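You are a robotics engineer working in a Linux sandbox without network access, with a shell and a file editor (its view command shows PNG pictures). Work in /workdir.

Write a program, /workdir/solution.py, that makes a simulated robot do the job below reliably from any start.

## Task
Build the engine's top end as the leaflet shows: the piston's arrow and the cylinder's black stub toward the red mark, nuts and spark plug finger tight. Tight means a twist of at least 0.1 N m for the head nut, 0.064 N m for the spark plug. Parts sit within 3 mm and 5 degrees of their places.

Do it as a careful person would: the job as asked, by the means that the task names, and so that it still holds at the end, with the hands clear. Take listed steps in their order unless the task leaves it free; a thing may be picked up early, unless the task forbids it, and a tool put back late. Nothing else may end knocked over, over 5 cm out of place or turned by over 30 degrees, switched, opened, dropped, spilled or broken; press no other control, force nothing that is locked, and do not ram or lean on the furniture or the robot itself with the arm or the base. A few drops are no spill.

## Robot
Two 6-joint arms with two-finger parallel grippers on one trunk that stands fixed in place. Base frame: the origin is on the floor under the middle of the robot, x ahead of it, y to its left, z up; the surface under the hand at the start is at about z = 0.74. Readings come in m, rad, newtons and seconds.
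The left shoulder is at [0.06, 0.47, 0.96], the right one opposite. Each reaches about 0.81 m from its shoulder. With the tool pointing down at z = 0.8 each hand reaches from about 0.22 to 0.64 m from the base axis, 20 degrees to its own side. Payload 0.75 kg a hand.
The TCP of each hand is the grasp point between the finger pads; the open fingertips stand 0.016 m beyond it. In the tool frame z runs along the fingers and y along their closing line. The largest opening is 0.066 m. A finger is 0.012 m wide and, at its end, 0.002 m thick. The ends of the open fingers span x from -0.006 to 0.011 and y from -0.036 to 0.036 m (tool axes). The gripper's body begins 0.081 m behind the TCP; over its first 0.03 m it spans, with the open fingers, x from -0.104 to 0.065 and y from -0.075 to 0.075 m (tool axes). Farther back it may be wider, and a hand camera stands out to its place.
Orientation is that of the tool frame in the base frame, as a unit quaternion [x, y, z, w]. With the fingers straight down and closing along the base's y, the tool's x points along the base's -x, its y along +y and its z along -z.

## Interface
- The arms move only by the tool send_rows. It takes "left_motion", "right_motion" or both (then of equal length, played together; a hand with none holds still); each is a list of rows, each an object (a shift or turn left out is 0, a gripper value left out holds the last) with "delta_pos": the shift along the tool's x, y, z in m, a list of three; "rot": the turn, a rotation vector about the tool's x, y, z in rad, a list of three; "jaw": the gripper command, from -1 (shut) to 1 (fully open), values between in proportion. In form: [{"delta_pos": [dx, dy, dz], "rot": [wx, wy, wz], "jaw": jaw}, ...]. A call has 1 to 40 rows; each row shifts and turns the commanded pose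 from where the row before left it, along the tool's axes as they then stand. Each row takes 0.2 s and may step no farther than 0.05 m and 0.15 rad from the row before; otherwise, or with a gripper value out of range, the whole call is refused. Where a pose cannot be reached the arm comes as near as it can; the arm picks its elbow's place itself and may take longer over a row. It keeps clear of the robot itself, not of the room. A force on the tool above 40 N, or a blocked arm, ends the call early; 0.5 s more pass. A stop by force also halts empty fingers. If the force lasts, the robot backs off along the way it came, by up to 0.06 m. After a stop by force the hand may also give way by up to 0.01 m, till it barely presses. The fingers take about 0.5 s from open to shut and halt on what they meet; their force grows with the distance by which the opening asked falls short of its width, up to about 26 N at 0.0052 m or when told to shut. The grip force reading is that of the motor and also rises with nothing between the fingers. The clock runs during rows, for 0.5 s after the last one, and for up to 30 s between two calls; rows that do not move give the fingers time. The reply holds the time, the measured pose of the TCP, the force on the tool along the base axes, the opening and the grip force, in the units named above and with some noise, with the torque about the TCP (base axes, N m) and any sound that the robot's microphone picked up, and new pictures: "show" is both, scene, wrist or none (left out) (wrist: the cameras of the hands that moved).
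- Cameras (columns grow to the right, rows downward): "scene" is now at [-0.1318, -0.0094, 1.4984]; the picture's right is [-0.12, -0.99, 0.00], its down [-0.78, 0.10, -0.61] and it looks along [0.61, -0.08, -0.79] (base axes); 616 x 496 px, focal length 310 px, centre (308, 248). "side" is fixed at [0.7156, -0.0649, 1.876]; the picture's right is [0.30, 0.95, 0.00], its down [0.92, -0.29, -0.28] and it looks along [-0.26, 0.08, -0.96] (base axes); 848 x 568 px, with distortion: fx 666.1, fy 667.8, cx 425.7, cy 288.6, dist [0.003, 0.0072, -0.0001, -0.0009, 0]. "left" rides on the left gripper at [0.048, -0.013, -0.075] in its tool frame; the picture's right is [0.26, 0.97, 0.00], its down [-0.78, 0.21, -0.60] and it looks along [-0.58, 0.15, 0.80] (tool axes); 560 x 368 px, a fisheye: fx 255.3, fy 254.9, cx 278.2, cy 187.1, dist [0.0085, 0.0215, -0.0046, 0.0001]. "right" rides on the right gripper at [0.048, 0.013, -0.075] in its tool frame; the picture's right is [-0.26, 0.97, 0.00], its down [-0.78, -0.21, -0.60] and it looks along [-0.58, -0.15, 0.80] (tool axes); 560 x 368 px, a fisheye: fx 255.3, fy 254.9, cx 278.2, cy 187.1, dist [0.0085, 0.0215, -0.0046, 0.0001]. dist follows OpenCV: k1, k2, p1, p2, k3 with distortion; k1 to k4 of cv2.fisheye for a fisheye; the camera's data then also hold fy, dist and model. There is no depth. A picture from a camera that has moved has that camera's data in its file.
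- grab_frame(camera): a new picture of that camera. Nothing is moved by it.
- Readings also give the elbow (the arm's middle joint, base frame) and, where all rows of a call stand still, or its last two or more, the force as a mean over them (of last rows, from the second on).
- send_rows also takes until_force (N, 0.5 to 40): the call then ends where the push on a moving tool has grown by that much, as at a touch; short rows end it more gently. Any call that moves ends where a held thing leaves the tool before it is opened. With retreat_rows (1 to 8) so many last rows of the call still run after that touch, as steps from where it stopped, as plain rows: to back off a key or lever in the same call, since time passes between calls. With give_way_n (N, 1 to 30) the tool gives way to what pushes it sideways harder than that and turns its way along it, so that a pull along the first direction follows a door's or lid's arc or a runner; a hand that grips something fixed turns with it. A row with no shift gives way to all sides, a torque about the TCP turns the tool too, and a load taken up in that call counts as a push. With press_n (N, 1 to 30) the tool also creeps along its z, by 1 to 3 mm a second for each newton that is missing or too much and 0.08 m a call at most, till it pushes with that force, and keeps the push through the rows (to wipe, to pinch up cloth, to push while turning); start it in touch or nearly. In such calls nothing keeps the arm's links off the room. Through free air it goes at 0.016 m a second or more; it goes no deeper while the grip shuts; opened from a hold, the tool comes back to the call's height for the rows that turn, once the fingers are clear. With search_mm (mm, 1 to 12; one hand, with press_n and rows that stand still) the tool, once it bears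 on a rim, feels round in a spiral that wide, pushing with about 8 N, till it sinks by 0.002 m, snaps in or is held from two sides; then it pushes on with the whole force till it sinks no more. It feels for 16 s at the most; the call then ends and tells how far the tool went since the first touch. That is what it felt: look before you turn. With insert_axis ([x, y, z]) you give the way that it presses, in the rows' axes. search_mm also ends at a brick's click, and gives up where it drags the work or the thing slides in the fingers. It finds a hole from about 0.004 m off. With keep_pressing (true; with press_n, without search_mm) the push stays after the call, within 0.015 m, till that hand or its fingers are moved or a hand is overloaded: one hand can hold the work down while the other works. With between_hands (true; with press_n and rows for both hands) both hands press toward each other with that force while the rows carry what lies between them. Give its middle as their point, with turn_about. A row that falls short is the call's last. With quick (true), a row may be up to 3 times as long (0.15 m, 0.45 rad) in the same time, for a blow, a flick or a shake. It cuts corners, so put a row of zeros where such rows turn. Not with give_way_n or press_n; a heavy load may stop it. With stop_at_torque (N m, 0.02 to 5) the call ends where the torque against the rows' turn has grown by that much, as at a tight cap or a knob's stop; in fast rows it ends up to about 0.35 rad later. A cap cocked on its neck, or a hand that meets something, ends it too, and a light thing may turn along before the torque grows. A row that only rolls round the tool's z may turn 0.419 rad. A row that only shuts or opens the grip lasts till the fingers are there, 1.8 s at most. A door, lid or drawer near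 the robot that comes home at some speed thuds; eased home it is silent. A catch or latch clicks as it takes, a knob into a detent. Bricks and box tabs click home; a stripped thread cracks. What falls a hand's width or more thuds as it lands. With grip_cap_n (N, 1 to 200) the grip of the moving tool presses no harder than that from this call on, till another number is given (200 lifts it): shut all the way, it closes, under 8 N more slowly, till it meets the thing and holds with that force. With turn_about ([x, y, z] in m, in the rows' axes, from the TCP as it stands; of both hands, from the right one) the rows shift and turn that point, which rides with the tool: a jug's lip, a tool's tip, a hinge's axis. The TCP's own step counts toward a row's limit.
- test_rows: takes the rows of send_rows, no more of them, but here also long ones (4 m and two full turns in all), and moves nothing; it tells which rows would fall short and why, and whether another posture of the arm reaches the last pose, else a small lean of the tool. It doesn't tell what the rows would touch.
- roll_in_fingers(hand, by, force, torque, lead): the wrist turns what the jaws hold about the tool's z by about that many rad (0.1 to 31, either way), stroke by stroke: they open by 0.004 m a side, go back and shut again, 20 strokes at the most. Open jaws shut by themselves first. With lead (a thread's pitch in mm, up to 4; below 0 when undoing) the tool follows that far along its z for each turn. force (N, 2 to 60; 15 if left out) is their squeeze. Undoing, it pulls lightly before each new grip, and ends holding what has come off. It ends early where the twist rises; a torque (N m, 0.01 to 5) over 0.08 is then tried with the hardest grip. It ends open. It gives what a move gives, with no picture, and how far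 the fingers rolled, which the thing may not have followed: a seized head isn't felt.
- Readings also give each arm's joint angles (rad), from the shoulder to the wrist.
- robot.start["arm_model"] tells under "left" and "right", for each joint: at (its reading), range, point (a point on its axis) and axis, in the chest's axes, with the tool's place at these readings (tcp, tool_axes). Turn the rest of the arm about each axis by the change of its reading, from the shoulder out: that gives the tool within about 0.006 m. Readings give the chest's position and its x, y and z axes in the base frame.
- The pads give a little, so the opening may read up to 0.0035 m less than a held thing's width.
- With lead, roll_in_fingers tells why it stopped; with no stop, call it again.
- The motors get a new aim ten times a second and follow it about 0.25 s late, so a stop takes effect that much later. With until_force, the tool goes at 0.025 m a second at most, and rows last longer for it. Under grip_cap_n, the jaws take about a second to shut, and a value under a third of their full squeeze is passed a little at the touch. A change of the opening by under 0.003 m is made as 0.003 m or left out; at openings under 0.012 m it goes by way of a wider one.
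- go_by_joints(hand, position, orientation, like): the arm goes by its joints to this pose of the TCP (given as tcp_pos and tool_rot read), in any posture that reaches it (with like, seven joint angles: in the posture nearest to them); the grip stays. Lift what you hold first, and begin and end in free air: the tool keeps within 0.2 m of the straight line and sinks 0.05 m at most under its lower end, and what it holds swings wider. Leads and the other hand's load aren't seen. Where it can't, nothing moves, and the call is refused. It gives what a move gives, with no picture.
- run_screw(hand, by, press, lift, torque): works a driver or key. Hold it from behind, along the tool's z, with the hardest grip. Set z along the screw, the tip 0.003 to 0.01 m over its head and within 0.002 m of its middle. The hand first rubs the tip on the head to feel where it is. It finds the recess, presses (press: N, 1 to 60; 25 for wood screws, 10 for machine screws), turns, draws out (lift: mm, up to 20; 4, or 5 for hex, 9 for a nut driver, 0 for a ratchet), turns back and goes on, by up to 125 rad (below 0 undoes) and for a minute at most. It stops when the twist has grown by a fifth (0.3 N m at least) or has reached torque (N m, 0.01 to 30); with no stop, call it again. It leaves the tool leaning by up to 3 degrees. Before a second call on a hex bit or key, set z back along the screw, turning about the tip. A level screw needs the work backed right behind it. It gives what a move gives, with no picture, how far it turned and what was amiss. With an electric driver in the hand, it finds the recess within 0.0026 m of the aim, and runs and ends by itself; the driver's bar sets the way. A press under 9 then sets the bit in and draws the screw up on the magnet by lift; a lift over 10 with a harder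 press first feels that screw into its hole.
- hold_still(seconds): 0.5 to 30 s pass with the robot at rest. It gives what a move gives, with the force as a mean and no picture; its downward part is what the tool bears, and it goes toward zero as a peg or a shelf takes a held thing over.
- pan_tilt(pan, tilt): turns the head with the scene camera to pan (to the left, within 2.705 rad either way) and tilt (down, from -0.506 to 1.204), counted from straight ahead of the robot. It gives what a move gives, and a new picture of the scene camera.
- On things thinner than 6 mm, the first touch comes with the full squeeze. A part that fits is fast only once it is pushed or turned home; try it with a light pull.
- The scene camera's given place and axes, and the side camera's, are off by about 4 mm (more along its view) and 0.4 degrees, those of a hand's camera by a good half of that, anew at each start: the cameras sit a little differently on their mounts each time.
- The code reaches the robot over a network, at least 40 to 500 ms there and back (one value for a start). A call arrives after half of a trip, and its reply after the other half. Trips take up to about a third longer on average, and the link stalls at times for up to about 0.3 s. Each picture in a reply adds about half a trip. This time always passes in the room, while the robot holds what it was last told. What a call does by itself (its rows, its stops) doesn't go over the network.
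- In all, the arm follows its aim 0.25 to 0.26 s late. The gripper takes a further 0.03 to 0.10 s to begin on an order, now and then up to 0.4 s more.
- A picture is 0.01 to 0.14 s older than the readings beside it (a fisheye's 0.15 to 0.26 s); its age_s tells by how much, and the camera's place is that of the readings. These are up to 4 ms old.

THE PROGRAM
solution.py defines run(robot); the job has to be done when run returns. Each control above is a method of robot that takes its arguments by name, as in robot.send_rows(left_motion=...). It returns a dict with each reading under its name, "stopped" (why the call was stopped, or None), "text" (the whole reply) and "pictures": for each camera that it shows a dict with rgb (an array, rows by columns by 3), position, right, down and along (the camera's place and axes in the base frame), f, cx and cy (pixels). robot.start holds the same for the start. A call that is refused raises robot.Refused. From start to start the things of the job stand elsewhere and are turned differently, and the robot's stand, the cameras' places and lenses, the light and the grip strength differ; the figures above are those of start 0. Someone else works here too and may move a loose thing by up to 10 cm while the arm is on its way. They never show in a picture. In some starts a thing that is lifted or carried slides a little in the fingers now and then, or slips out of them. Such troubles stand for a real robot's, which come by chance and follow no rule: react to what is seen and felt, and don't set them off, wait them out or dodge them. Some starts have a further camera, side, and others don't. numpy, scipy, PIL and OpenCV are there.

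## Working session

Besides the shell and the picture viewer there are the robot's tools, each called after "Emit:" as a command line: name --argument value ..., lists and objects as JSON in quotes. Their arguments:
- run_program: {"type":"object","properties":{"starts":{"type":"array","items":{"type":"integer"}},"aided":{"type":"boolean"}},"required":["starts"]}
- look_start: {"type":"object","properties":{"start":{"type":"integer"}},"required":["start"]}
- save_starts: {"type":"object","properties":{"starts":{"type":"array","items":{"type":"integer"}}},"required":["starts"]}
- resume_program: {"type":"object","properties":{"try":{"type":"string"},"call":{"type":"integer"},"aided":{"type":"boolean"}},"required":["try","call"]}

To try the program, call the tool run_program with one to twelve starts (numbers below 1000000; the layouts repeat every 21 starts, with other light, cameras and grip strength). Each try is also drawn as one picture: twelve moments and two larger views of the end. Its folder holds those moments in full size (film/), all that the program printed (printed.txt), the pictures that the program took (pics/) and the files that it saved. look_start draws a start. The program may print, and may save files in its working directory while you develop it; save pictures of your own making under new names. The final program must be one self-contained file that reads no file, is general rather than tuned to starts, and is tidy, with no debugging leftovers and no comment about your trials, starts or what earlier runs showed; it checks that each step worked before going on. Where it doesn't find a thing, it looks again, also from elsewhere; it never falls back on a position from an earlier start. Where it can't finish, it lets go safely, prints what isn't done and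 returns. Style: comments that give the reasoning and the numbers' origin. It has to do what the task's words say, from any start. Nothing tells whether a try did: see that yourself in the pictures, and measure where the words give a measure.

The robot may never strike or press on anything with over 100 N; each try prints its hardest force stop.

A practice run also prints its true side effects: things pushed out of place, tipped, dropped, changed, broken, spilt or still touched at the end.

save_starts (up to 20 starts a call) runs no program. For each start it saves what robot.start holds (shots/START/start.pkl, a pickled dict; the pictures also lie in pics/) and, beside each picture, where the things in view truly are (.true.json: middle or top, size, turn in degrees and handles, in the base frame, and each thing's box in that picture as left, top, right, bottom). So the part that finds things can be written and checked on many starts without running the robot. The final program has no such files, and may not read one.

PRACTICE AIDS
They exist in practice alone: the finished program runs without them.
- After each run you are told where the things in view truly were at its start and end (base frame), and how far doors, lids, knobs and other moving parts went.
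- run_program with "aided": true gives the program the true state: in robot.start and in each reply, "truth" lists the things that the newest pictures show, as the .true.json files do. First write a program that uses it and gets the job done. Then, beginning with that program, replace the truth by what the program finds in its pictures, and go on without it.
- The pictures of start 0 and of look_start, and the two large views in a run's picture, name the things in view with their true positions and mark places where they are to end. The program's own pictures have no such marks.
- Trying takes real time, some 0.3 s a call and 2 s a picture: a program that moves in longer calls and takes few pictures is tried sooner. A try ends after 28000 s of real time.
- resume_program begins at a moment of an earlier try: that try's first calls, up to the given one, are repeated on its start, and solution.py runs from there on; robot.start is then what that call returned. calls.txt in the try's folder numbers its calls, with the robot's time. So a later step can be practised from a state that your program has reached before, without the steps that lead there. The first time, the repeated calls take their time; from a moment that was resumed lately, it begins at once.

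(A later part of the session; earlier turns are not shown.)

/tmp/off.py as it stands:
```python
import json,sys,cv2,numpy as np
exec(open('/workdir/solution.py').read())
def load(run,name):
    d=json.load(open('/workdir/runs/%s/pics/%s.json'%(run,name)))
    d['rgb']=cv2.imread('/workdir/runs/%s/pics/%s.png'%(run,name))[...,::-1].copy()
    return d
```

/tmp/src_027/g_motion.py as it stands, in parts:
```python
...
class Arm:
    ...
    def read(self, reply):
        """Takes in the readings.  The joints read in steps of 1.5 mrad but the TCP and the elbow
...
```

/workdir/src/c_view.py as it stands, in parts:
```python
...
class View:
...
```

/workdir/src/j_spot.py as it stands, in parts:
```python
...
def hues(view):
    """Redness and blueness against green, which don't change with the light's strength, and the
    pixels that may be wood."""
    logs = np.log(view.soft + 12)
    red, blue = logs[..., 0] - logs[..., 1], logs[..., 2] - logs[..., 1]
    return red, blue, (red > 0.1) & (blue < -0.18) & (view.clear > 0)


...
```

View /tmp/m.png

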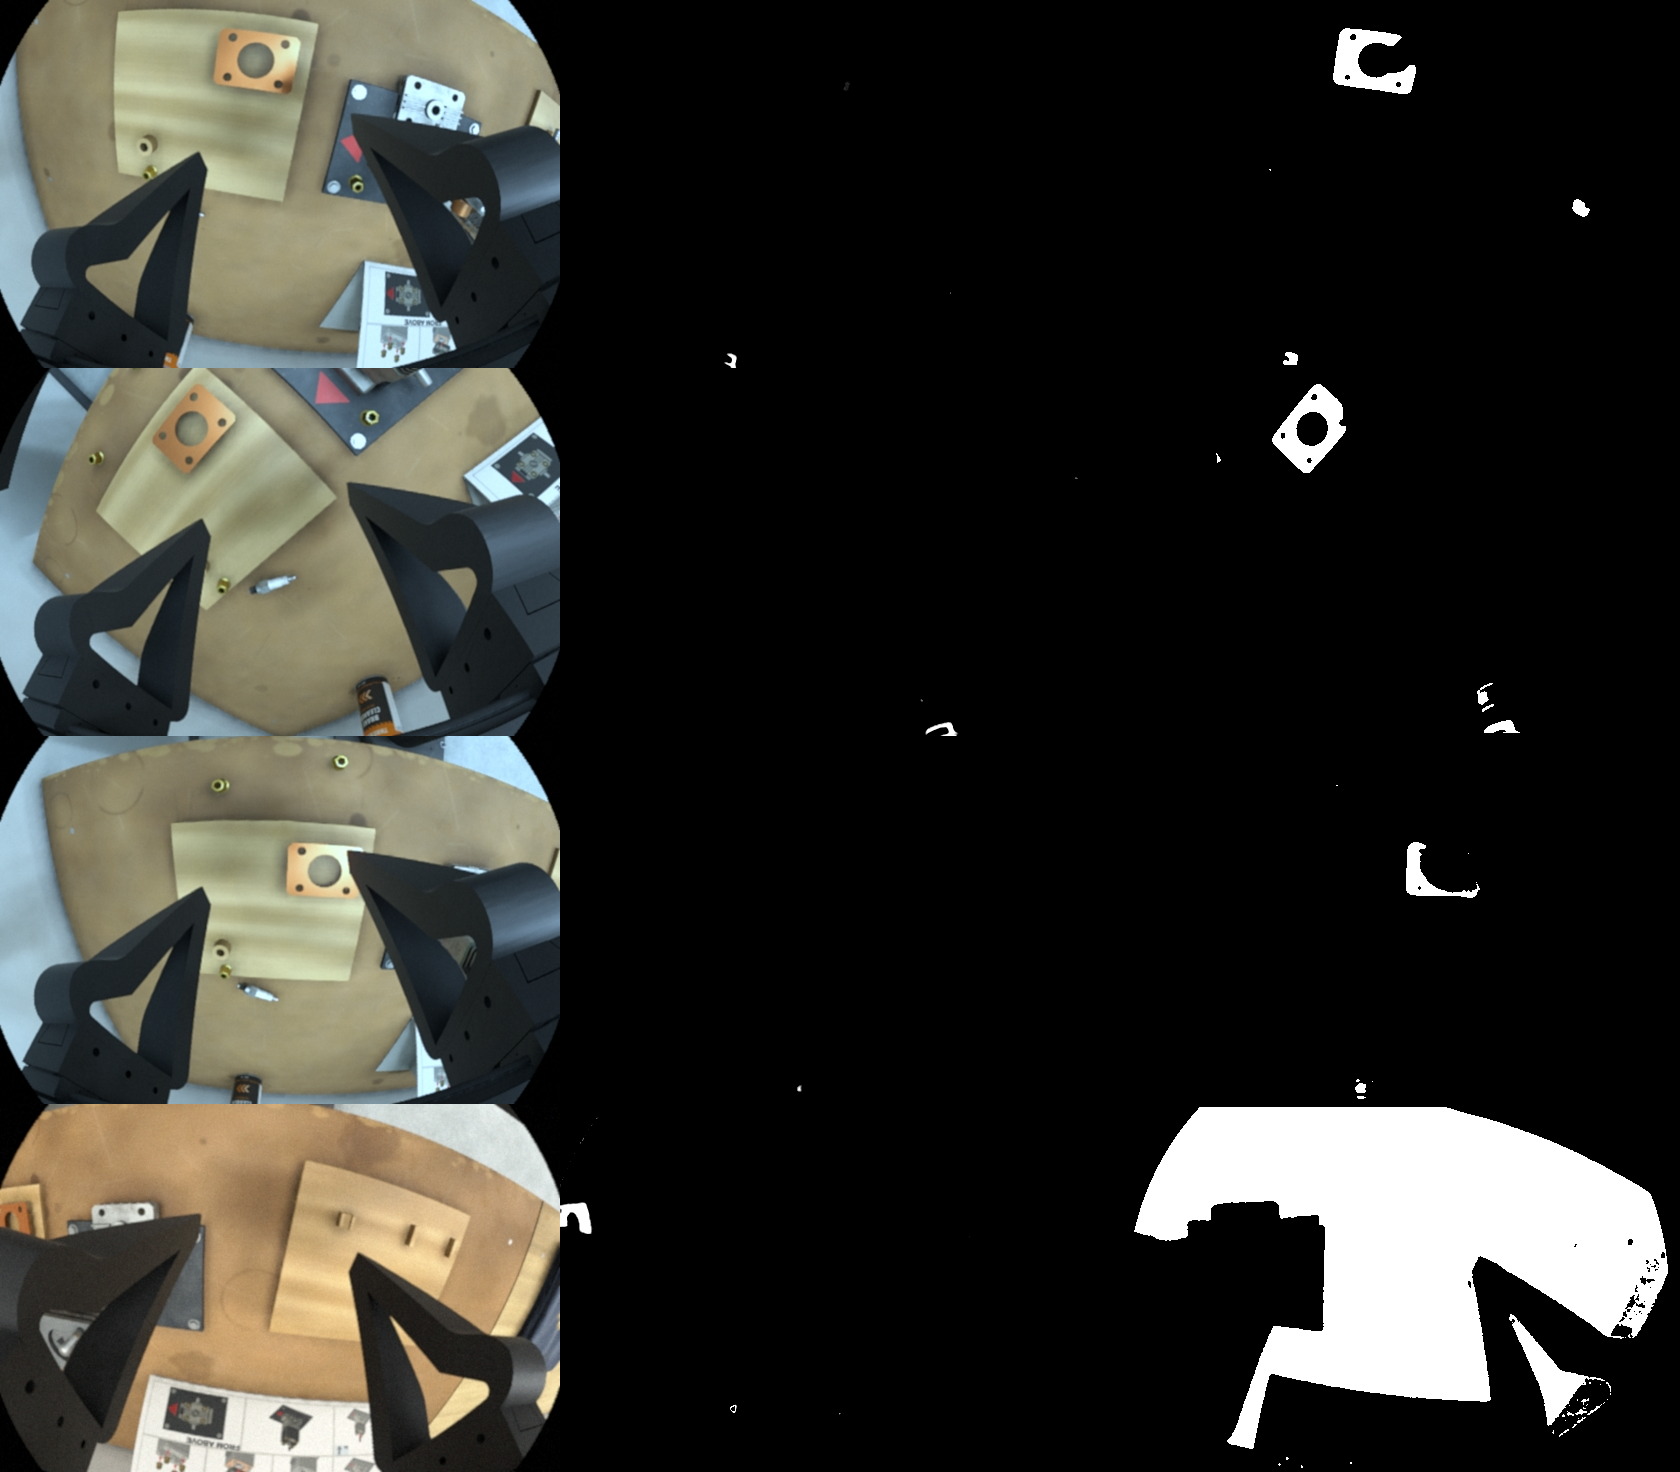

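```bash
cd /workdir; grep -n "hues(" src/*.py; cat > /tmp/t2.py <<'E'
exec(open('/tmp/off.py').read())
import glob,os,re
out=[]
for d in sorted(glob.glob('/workdir/runs/02[6-9]_*')+glob.glob('/workdir/runs/035_*')):
    run=os.path.basename(d); line=run.ljust(14)
    for cam in ('left','right','scene'):
        fs=sorted(glob.glob(d+'/pics/*_%s.png'%cam),key=lambda f:int(os.path.basename(f).split('_')[0]))
        fs=fs[1:40:3] if cam!='scene' else fs[-1:]
        R=[]
        for f in fs:
            v=View(load(run,os.path.basename(f)[:-4])); red,blue,wood=hues(v); c=v.clear>0
            w=red-blue; bright=v.soft.mean(2)
            neutral=c&(w<np.percentile(w[c],5)+0.25)
            n=(np.median(red[neutral]),np.median(blue[neutral]))
            warm=c&~neutral
            R.append((*n,np.median(red[warm]),np.median(blue[warm]),wood.sum()/warm.sum(),np.median(red[wood]) if wood.any() else 0,np.median(blue[wood]) if wood.any() else 0))
        if not R: continue
        R=np.array(R); m=np.median(R,0); s=R.std(0)
        line+=' |%s n %5.2f %5.2f (%.2f %.2f) w %5.2f %5.2f (%.2f %.2f) sh %.1f'%(cam[0],m[0],m[1],s[0],s[1],m[2],m[3],s[2],s[3],m[4])
    print(line)
E
python /tmp/t2.py
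```

```text
src/j_spot.py:24:def hues(view):
src/j_spot.py:51:        red, blue, wood = hues(view)
src/k_find.py:108:        red, _, wood = hues(view)
026_start83    |l n  0.03 -0.04 (0.03 0.06) w  0.20 -0.28 (0.07 0.11) sh 0.8 |r n  0.04 -0.08 (0.01 0.01) w  0.24 -0.38 (0.00 0.01) sh 0.9
027_start75    |l n -0.09  0.14 (0.00 0.00) w  0.08 -0.13 (0.00 0.00) sh 0.5 |r n  0.06 -0.08 (0.00 0.01) w  0.27 -0.39 (0.01 0.01) sh 1.0
028_start101   |l n  0.01 -0.09 (0.01 0.01) w  0.21 -0.38 (0.04 0.06) sh 0.9 |r n  0.03 -0.09 (0.01 0.01) w  0.22 -0.36 (0.03 0.04) sh 1.0 |s n  0.01 -0.09 (0.00 0.00) w  0.24 -0.40 (0.00 0.00) sh 0.9
028_start103   |l n  0.07 -0.11 (0.01 0.01) w  0.28 -0.40 (0.01 0.02) sh 1.0 |r n  0.07 -0.09 (0.01 0.01) w  0.26 -0.34 (0.02 0.03) sh 1.0 |s n -0.09  0.00 (0.00 0.00) w  0.15 -0.31 (0.00 0.00) sh 0.7
028_start104   |l n  0.02 -0.06 (0.01 0.01) w  0.23 -0.33 (0.03 0.04) sh 0.9 |r n  0.02 -0.07 (0.01 0.01) w  0.22 -0.33 (0.03 0.03) sh 0.9 |s n  0.01 -0.05 (0.00 0.00) w  0.24 -0.34 (0.00 0.00) sh 0.9
028_start85    |l n  0.04 -0.11 (0.01 0.01) w  0.25 -0.38 (0.01 0.01) sh 1.0 |r n  0.06 -0.10 (0.01 0.01) w  0.25 -0.35 (0.02 0.03) sh 0.9 |s n  0.09 -0.13 (0.00 0.00) w  0.31 -0.43 (0.00 0.00) sh 1.0
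028_start86    |l n  0.07 -0.06 (0.00 0.00) w  0.29 -0.34 (0.01 0.01) sh 0.9 |r n  0.05 -0.10 (0.01 0.00) w  0.23 -0.38 (0.03 0.04) sh 1.0 |s n  0.06 -0.09 (0.00 0.00) w  0.29 -0.40 (0.00 0.00) sh 1.0
028_start88    |l n  0.03 -0.05 (0.00 0.01) w  0.23 -0.34 (0.03 0.05) sh 0.9 |r n  0.04 -0.04 (0.01 0.00) w  0.25 -0.32 (0.03 0.04) sh 0.9 |s n -0.03  0.03 (0.00 0.00) w  0.21 -0.32 (0.00 0.00) sh 0.9
028_start89    |l n  0.06 -0.12 (0.01 0.01) w  0.27 -0.40 (0.02 0.01) sh 1.1 |r n  0.03 -0.09 (0.00 0.00) w  0.22 -0.32 (0.02 0.03) sh 0.9 |s n  0.04 -0.06 (0.00 0.00) w  0.27 -0.36 (0.00 0.00) sh 1.0
028_start90    |l n  0.07 -0.10 (0.01 0.01) w  0.28 -0.38 (0.02 0.01) sh 1.0 |r n  0.03 -0.07 (0.01 0.01) w  0.20 -0.32 (0.02 0.03) sh 0.9 |s n  0.05 -0.08 (0.00 0.00) w  0.28 -0.38 (0.00 0.00) sh 1.0
028_start93    |l n  0.10 -0.16 (0.01 0.01) w  0.27 -0.45 (0.02 0.01) sh 1.5 |r n  0.06 -0.11 (0.01 0.01) w  0.24 -0.38 (0.02 0.03) sh 1.0 |s n  0.00 -0.09 (0.00 0.00) w  0.23 -0.40 (0.00 0.00) sh 0.8
028_start95    |l n  0.05 -0.09 (0.01 0.01) w  0.24 -0.38 (0.02 0.02) sh 1.0 |r n  0.05 -0.09 (0.00 0.00) w  0.24 -0.32 (0.02 0.03) sh 0.9 |s n  0.01 -0.06 (0.00 0.00) w  0.24 -0.36 (0.00 0.00) sh 1.0
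028_start98    |l n  0.06 -0.10 (0.01 0.01) w  0.26 -0.39 (0.02 0.01) sh 1.1 |r n  0.06 -0.09 (0.01 0.01) w  0.25 -0.34 (0.02 0.03) sh 0.9 |s n  0.05 -0.09 (0.00 0.00) w  0.27 -0.40 (0.00 0.00) sh 1.0
028_start99    |l n  0.07 -0.10 (0.03 0.06) w  0.26 -0.39 (0.04 0.06) sh 1.0 |r n  0.09 -0.10 (0.01 0.01) w  0.30 -0.37 (0.04 0.04) sh 1.0 |s n  0.10 -0.14 (0.00 0.00) w  0.32 -0.45 (0.00 0.00) sh 1.1
029_start1000  |l n -0.02 -0.02 (0.01 0.01) w  0.17 -0.29 (0.02 0.01) sh 0.9 |r n -0.04 -0.03 (0.00 0.00) w  0.14 -0.25 (0.02 0.03) sh 0.6 |s n -0.05  0.00 (0.00 0.00) w  0.17 -0.29 (0.00 0.00) sh 0.7
029_start1001  |l n  0.04 -0.07 (0.01 0.01) w  0.23 -0.36 (0.02 0.02) sh 1.0 |r n  0.03 -0.09 (0.01 0.01) w  0.22 -0.36 (0.01 0.03) sh 0.9 |s n  0.05 -0.12 (0.00 0.00) w  0.27 -0.43 (0.00 0.00) sh 1.0
029_start1002  |l n  0.05 -0.08 (0.00 0.00) w  0.25 -0.37 (0.00 0.00) sh 1.0 |r n  0.01 -0.06 (0.01 0.01) w  0.22 -0.35 (0.02 0.02) sh 1.0 |s n  0.02 -0.06 (0.00 0.00) w  0.26 -0.37 (0.00 0.00) sh 1.0
029_start1003  |l n -0.01 -0.05 (0.01 0.01) w  0.18 -0.34 (0.02 0.02) sh 0.9 |r n  0.00 -0.06 (0.01 0.00) w  0.20 -0.32 (0.02 0.02) sh 0.8 |s n  0.01 -0.07 (0.00 0.00) w  0.23 -0.38 (0.00 0.00) sh 1.0
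029_start1004  |l n  0.08 -0.08 (0.01 0.01) w  0.28 -0.36 (0.02 0.01) sh 1.0 |r n  0.05 -0.07 (0.01 0.01) w  0.25 -0.32 (0.03 0.05) sh 0.9 |s n  0.02 -0.03 (0.00 0.00) w  0.24 -0.34 (0.00 0.00) sh 0.9
029_start1005  |l n  0.03 -0.07 (0.01 0.00) w  0.24 -0.37 (0.02 0.02) sh 0.9 |r n  0.02 -0.07 (0.01 0.01) w  0.22 -0.30 (0.02 0.04) sh 0.9 |s n  0.03 -0.06 (0.00 0.00) w  0.26 -0.39 (0.00 0.00) sh 1.0
029_start1006  |l n  0.10 -0.15 (0.01 0.00) w  0.31 -0.43 (0.02 0.01) sh 1.3 |r n  0.08 -0.12 (0.00 0.00) w  0.28 -0.35 (0.02 0.03) sh 1.1 |s n  0.10 -0.13 (0.00 0.00) w  0.34 -0.44 (0.00 0.00) sh 1.1
029_start1007  |l n -0.04 -0.04 (0.01 0.01) w  0.15 -0.32 (0.03 0.05) sh 0.8 |r n  0.03 -0.09 (0.01 0.01) w  0.20 -0.34 (0.02 0.03) sh 1.0 |s n  0.04 -0.08 (0.00 0.00) w  0.27 -0.38 (0.00 0.00) sh 1.0
029_start1008  |l n  0.03 -0.07 (0.01 0.02) w  0.23 -0.36 (0.02 0.02) sh 1.0 |r n  0.05 -0.05 (0.01 0.01) w  0.26 -0.33 (0.02 0.03) sh 0.8 |s n  0.01 -0.03 (0.00 0.00) w  0.24 -0.36 (0.00 0.00) sh 1.0
029_start1009  |l n  0.08 -0.13 (0.01 0.01) w  0.29 -0.41 (0.01 0.01) sh 1.1 |r n  0.08 -0.13 (0.02 0.01) w  0.26 -0.40 (0.02 0.04) sh 1.1 |s n  0.06 -0.11 (0.00 0.00) w  0.28 -0.42 (0.00 0.00) sh 1.0
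029_start1010  |l n  0.05 -0.09 (0.01 0.01) w  0.26 -0.38 (0.02 0.01) sh 1.1 |r n  0.06 -0.09 (0.01 0.00) w  0.22 -0.36 (0.04 0.05) sh 1.0 |s n  0.05 -0.08 (0.00 0.00) w  0.26 -0.39 (0.00 0.00) sh 1.0
029_start1011  |l n  0.05 -0.08 (0.01 0.00) w  0.25 -0.37 (0.02 0.04) sh 1.0 |r n -0.00 -0.07 (0.01 0.01) w  0.15 -0.30 (0.03 0.04) sh 0.8 |s n  0.03 -0.05 (0.00 0.00) w  0.24 -0.36 (0.00 0.00) sh 0.9
035_start1012  |l n  0.03 -0.06 (0.01 0.01) w  0.24 -0.33 (0.03 0.05) sh 0.9 |r n  0.01 -0.05 (0.00 0.00) w  0.21 -0.30 (0.03 0.04) sh 0.8 |s n -0.02 -0.03 (0.00 0.00) w  0.19 -0.32 (0.00 0.00) sh 0.9
035_start1013  |l n  0.05 -0.08 (0.01 0.01) w  0.25 -0.37 (0.02 0.01) sh 0.9 |r n  0.11 -0.12 (0.02 0.01) w  0.30 -0.39 (0.02 0.03) sh 1.1 |s n  0.01 -0.04 (0.00 0.00) w  0.23 -0.36 (0.00 0.00) sh 1.0
035_start1014  |l n  0.01 -0.06 (0.01 0.01) w  0.19 -0.35 (0.01 0.01) sh 0.9 |r n  0.02 -0.07 (0.00 0.01) w  0.21 -0.31 (0.02 0.03) sh 0.9 |s n -0.02 -0.05 (0.00 0.00) w  0.21 -0.35 (0.00 0.00) sh 0.9
035_start1015  |l n  0.04 -0.09 (0.01 0.01) w  0.25 -0.35 (0.02 0.02) sh 1.0 |r n  0.02 -0.07 (0.00 0.01) w  0.20 -0.33 (0.03 0.04) sh 0.9 |s n  0.03 -0.06 (0.00 0.00) w  0.26 -0.36 (0.00 0.00) sh 1.0
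035_start1016  |l n  0.01 -0.05 (0.01 0.01) w  0.20 -0.32 (0.02 0.02) sh 0.9 |r n -0.18  0.08 (0.02 0.01) w  0.03 -0.20 (0.01 0.02) sh 0.0 |s n  0.01 -0.03 (0.00 0.00) w  0.23 -0.34 (0.00 0.00) sh 1.0
035_start1017  |l n  0.01 -0.07 (0.01 0.01) w  0.19 -0.36 (0.02 0.02) sh 0.9 |r n  0.05 -0.12 (0.02 0.01) w  0.24 -0.39 (0.01 0.02) sh 1.1 |s n -0.01 -0.06 (0.00 0.00) w  0.21 -0.38 (0.00 0.00) sh 1.0
035_start1018  |l n  0.06 -0.14 (0.01 0.01) w  0.24 -0.41 (0.02 0.04) sh 1.1 |r n  0.06 -0.13 (0.01 0.01) w  0.27 -0.39 (0.02 0.03) sh 1.1 |s n  0.06 -0.12 (0.00 0.00) w  0.28 -0.43 (0.00 0.00) sh 1.0
035_start1019  |l n  0.03 -0.04 (0.01 0.01) w  0.23 -0.32 (0.02 0.02) sh 0.9 |r n -0.00 -0.03 (0.01 0.01) w  0.19 -0.27 (0.02 0.03) sh 0.7 |s n  0.01 -0.01 (0.00 0.00) w  0.24 -0.32 (0.00 0.00) sh 1.0
035_start1020  |l n  0.09 -0.12 (0.00 0.00) w  0.30 -0.40 (0.01 0.01) sh 1.2 |r n  0.06 -0.13 (0.01 0.01) w  0.27 -0.40 (0.02 0.03) sh 1.0 |s n  0.04 -0.10 (0.00 0.00) w  0.27 -0.41 (0.00 0.00) sh 1.0
035_start1021  |l n  0.06 -0.07 (0.01 0.00) w  0.24 -0.35 (0.02 0.02) sh 0.9 |r n  0.01 -0.04 (0.01 0.01) w  0.19 -0.27 (0.02 0.03) sh 0.7 |s n  0.01 -0.05 (0.00 0.00) w  0.23 -0.35 (0.00 0.00) sh 1.0
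035_start1022  |l n  0.03 -0.03 (0.01 0.01) w  0.24 -0.31 (0.02 0.02) sh 0.9 |r n  0.03 -0.03 (0.02 0.01) w  0.23 -0.30 (0.01 0.02) sh 0.8 |s n  0.05 -0.04 (0.00 0.00) w  0.27 -0.34 (0.00 0.00) sh 1.0
035_start1023  |l n  0.05 -0.09 (0.01 0.01) w  0.25 -0.37 (0.01 0.01) sh 1.0 |r n  0.04 -0.07 (0.01 0.01) w  0.24 -0.33 (0.02 0.03) sh 0.9 |s n  0.02 -0.07 (0.00 0.00) w  0.25 -0.37 (0.00 0.00) sh 1.0
```

```bash
cd /workdir && ls && wc -l src/* && cat dev/final.sh dev/build.sh && cat /tmp/sub.py && cat /tmp/t1.py /tmp/t2.py /tmp/off.py
```

```text
__pycache__
dev
pics
runs
shots
solution.py
src
start0
view
   136 src/a_geom.py
   122 src/b_shape.py
   241 src/c_view.py
   239 src/d_parts.py
    74 src/e_arm.py
    92 src/f_belief.py
   154 src/g_motion.py
   303 src/h_rig.py
   148 src/j_spot.py
   349 src/k_find.py
   364 src/m_handle.py
   557 src/p_job.py
  2779 total
#!/bin/bash
cd /workdir; cat src/[a-y]_*.py | grep -v '#D$' > solution.py; python -m py_compile solution.py && wc -l solution.py
#!/bin/bash
# usage: build.sh "step step ..." [run snapname]
cd /workdir; cat src/[a-y]_*.py dev/harness.py ${MAIN:-dev/main.py} > solution.py
echo "TODO='$1'.split()" >> solution.py
if [ -n "$2" ]; then f=$(ls runs/$2/snap_$3_*.b64); n=${f##*_}; n=${n%.b64}; echo "RESUME=('$(cat $f)',$n)" >> solution.py; echo resume $2 call $n; fi
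python -m py_compile solution.py && wc -l solution.py
def sub(f,a,b):
    p='/workdir/src/'+f+'.py'; s=open(p).read()
    assert s.count(a)==1,(f,s.count(a),a)
    open(p,'w').write(s.replace(a,b))
exec(open('/tmp/off.py').read())
bounds=np.array([(0.25,-0.62),(0.78,0.5)]); engine=pose((0.463,-0.145,TABLE),rz(-np.pi/2))
rows=[]
for n in ('033_right','562_right','566_right','559_left'):
    v=View(load('035_start1016',n)); red,blue,wood=hues(v)
    t=Tints(v,bounds,engine); pk=t.peaks(HEAD_GASKET)
    print(n,'wood',wood.mean().round(2),np.median(red[wood]).round(2),np.median(blue[wood]).round(2),pk.round(3))
    for p in pk[:2]:
        f=t.recognise(HEAD_GASKET,p); print('   ',f.score,f.count,f.surplus,t.filling(HEAD_GASKET,f.T))
    rows.append(np.hstack([v.rgb[...,::-1],np.dstack([np.uint8(t.maps['copper']*255)]*3),np.dstack([np.uint8(wood*255)]*3)]))
cv2.imwrite('/tmp/m.png',np.vstack(rows))
exec(open('/tmp/off.py').read())
import glob,os,re
out=[]
for d in sorted(glob.glob('/workdir/runs/02[6-9]_*')+glob.glob('/workdir/runs/035_*')):
    run=os.path.basename(d); line=run.ljust(14)
    for cam in ('left','right','scene'):
        fs=sorted(glob.glob(d+'/pics/*_%s.png'%cam),key=lambda f:int(os.path.basename(f).split('_')[0]))
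        fs=fs[1:40:3] if cam!='scene' else fs[-1:]
        R=[]
        for f in fs:
            v=View(load(run,os.path.basename(f)[:-4])); red,blue,wood=hues(v); c=v.clear>0
            w=red-blue; bright=v.soft.mean(2)
            neutral=c&(w<np.percentile(w[c],5)+0.25)
            n=(np.median(red[neutral]),np.median(blue[neutral]))
            warm=c&~neutral
            R.append((*n,np.median(red[warm]),np.median(blue[warm]),wood.sum()/warm.sum(),np.median(red[wood]) if wood.any() else 0,np.median(blue[wood]) if wood.any() else 0))
        if not R: continue
        R=np.array(R); m=np.median(R,0); s=R.std(0)
        line+=' |%s n %5.2f %5.2f (%.2f %.2f) w %5.2f %5.2f (%.2f %.2f) sh %.1f'%(cam[0],m[0],m[1],s[0],s[1],m[2],m[3],s[2],s[3],m[4])
    print(line)
import json,sys,cv2,numpy as np
exec(open('/workdir/solution.py').read())
def load(run,name):
    d=json.load(open('/workdir/runs/%s/pics/%s.json'%(run,name)))
    d['rgb']=cv2.imread('/workdir/runs/%s/pics/%s.png'%(run,name))[...,::-1].copy()
    return d
```

```bash
cd /workdir && cat src/j_spot*
```

```text
# ----------------------------------------------------------------------------------------------
# Telling parts in a picture: colour says where to try, and a part's edges and outline must fit.
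# ----------------------------------------------------------------------------------------------

SIGHT = 0.42                    # m; farther from a hand's camera a nut is under 10 pixels wide
# How well a part must fit to count as seen: more than anything else on the table fits it.  The
# large ones come first, so that no small part is seen in a large one's details.
PROOF = {BASE_GASKET: 0.8, HEAD_GASKET: 0.8, CYLINDER: 0.92, HEAD: 0.66,
         PISTON: 0.65, PLUG: 0.68, PIN: 0.75, NUT: 0.62}
GRACE = 0.12                    # glare or a low view may take so much from a true part's fit


def ramp(value, low, high):
    return np.clip((value - low) / (high - low), 0, 1)


def blobs(mask, least):
    """The pixels of each connected patch that has at least so many."""
    count, labels, stats, _ = cv2.connectedComponentsWithStats(mask.astype(np.uint8))
    return [np.argwhere(labels == k)[:, ::-1] for k in range(1, count) if stats[k, 4] >= least]


def hues(view):
    """Redness and blueness against green, which don't change with the light's strength, and the
    pixels that may be wood."""
    logs = np.log(view.soft + 12)
    red, blue = logs[..., 0] - logs[..., 1], logs[..., 2] - logs[..., 1]
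    return red, blue, (red > 0.1) & (blue < -0.18) & (view.clear > 0)


def middle_height(shape):
    """About how high a loose part's middle lies, on the table, a board or its rest."""
    return TABLE + max(0.018, 0.005 + (shape.high - shape.low).min() / 2)


class Tints:
    """How much of each part's colour each pixel has, from 0 to 1, on the table or at a height.

    Colours count from that of the wood, which takes out the camera's cast.  On the engine's dark
    plate, metal is what is bright.  Pixels that show known things, or lie out of bounds, are `taken`.
    """

    def __init__(self, view, bounds, engine, height=None):
        self.view, self.bounds, self.height = view, bounds, height
        pixels = np.dstack(np.meshgrid(range(view.width), range(view.height)))
        ground = view.on_level(pixels, height or TABLE)[..., :2]
        self.taken = view.covered(view.covers, 4, height or TABLE + 0.012) | (view.clear == 0)
        self.taken |= ((ground < bounds[0] - 0.01) | (ground > bounds[1] + 0.1)).any(2)
        plate = view.covered([(ENGINE, inv(view.T) @ engine)], 3) & ~self.taken & (height is None)
        red, blue, wood = hues(view)
        if wood.any():
            red, blue = red - np.median(red[wood]), blue - np.median(blue[wood])
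        grey, bright = ramp(blue, 0.1, 0.22), view.soft.mean(2)
        if plate.any():
            grey[plate] *= ramp(bright[plate] / np.percentile(bright[plate], 35), 1.3, 1.7)
        self.maps = {'grey': grey, 'green': ramp(-red, 0.33, 0.48),
                     'brass': ramp(-blue - red, 0.15, 0.35) * (blue < -0.1),
                     'copper': ramp(red - np.maximum(blue, 0), 0.08, 0.18) * (red < 0.6)}

    def of(self, kind):
        return (self.maps[kind.colour] * ~self.taken).astype(np.float32)

    def peaks(self, kind):
        """Places where a patch of a part's colour lies that is about as large as the part."""
        x, y = np.meshgrid(*(np.arange(a, b, 0.003) for a, b in self.bounds.T))
        places = np.dstack([x, y, np.full_like(x, self.height or middle_height(kind.shape))])
        tint, radius = sample(self.of(kind), self.view.project(places)), kind.shape.radius / 0.003
        _, labels, stats, _ = cv2.connectedComponentsWithStats(grown(tint > 0.4, 1).astype(np.uint8))
        size = np.bincount(labels.ravel(), tint.ravel()) / radius ** 2
        blurred = cv2.GaussianBlur(tint * ((size > 0.25) & (size < 3.5))[labels], (0, 0), radius / 2)
        top = (blurred == cv2.dilate(blurred, np.ones((9, 9)))) & (blurred > 0.1)
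        return places[top][np.argsort(-blurred[top])][:6]

    def take(self, shape, T):
        self.taken |= grown(self.view.outline(shape, T), 3)

    def in_sight(self, shape, T, overlap=0.3):
        """Whether a shape is near enough, mostly in the picture, and shares no more than so much
        of its outline with other things."""
        shown = self.view.shows(self.view.pixel(carry(T, shape.corners))).mean()
        return (norm(T[:3, 3]) < SIGHT and shown > 0.7
                and self.taken[self.view.outline(shape, T)].mean() < overlap)

    def filling(self, kind, T):
        """The share of a part's outline that has its colour, less the colour that spills out."""
        inside, tint = self.view.outline(kind.shape, T), self.of(kind)
        spill = tint[grown(inside, int(np.sqrt(inside.sum()) / 2)) & ~grown(inside, 2)].sum()
        return float((tint[inside].sum() - spill) / ((inside & ~self.taken).sum() + 1))

    def recognise(self, kind, place, overlap=0.3):
        """The best fit of a part near a place, with its `surplus` over the proof needed.  It is
        tried all ways that it may lie, and then tilted, for it may rest on an edge."""
        view, shape, centred = self.view, kind.shape, pose(kind.shape.middle)
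        view.covers, pixels = [], view.f[0] / norm(place - view.T[:3, 3])       # to a metre
        spread = int(shape.radius * pixels > 40) + 1
        found = view.scan(shape, inv(view.T) @ pose(place) @ kind.rests,
                          int((0.006 + shape.radius / 4) * pixels), spread)
        for degrees, spread in ((9, spread), (4, 1)):
            tilted = [T @ centred @ pose(R=turn(v)) @ inv(centred)
                      for _, T in found[:8] for v in RANDOM.normal(0, degrees * DEG, (5, 3))]
            found = view.scan(shape, [T for _, T in found[:8]] + tilted, 4, spread)
        fits = [view.fit(shape, T, doubt_at(doubt(4, 8), inv(centred)), width=1.7) for _, T in found[:6]]
        if not fits:
            return Fit(None, None, 0.0, 0)
        fit = max(fits, key=lambda f: f.score + 0.3 * self.filling(kind, f.T))
        if fit.count and self.in_sight(shape, fit.T, overlap):
            # Glare takes the colour from a metal and blur takes its edges, so either makes up for the other.
            fit.surplus = fit.score + 0.4 * self.filling(kind, fit.T) - PROOF[kind]
        return fit


def stub_evidence(view, T):
    """Up to 0.5 for each end that speaks for a cylinder at T having its stub at +x, as much below
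    0 for each that speaks against it.

    Fins in the shade are as dark as the stub, so it is only looked for where it would stand out
    from the body.  There it is a third as bright as what lies beyond it, and bare table 0.85 times.
    """
    eye, evidence = inv(T)[:3, 3], 0.0
    disc = np.vstack([ring(d, 2 * d, (0, 20.5)) for d in (4, 8, 12, 16)])
    for end in (1, -1):
        patches = []
        for xs in (np.arange(42, 49, 0.5), np.arange(54, 62, 0.5)):
            points = np.vstack([np.insert(disc, 0, end * x, axis=1) for x in xs]) * MM
            free = ~CYLINDER.walls.hides(eye, 2 * points - eye, 1 * MM) & view.sees(carry(T, points), 2 * MM)
            u, v = np.unique(np.rint(view.pixel(carry(T, points[free]))).astype(int), axis=0).T
            patches.append(view.soft[v, u].mean(1) + 1)
        pixels = min(map(len, patches))
        if pixels:
            darker = np.log(np.percentile(patches[1], 80) / np.median(patches[0]))
            evidence += end * np.clip(darker - 0.6, -0.5, 0.5) * min(pixels / 25, 1)
    return evidence


def arrow_evidence(view, T):
    """Up to 1 if a piston at T has its arrow toward +x, and down to -1 if toward -x: the barbs
    are dark, and the crown beside the shaft is bright."""
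    barbs = np.array([(x, side * y, 34) for x, y in ((3, 4), (3, 5.5), (5, 4)) for side in (-1, 1)]) * MM
    barbs, blanks = (carry(T, points) for points in (barbs, barbs * [-1, 1.3, 1]))
    seen = view.sees(barbs, 1 * MM) & view.sees(blanks, 1 * MM)
    if not seen.any() or -unit(barbs[0]) @ T[:3, 2] < 0.25:
        return 0.0
    dark, bright = (sample(view.soft, view.pixel(points[seen])).mean() + 1 for points in (barbs, blanks))
    return float(np.clip(3 * np.log(bright / dark), -1, 1) * seen.mean())


EVIDENCE = {CYLINDER: stub_evidence, PISTON: arrow_evidence}        # these two have a way to face
```

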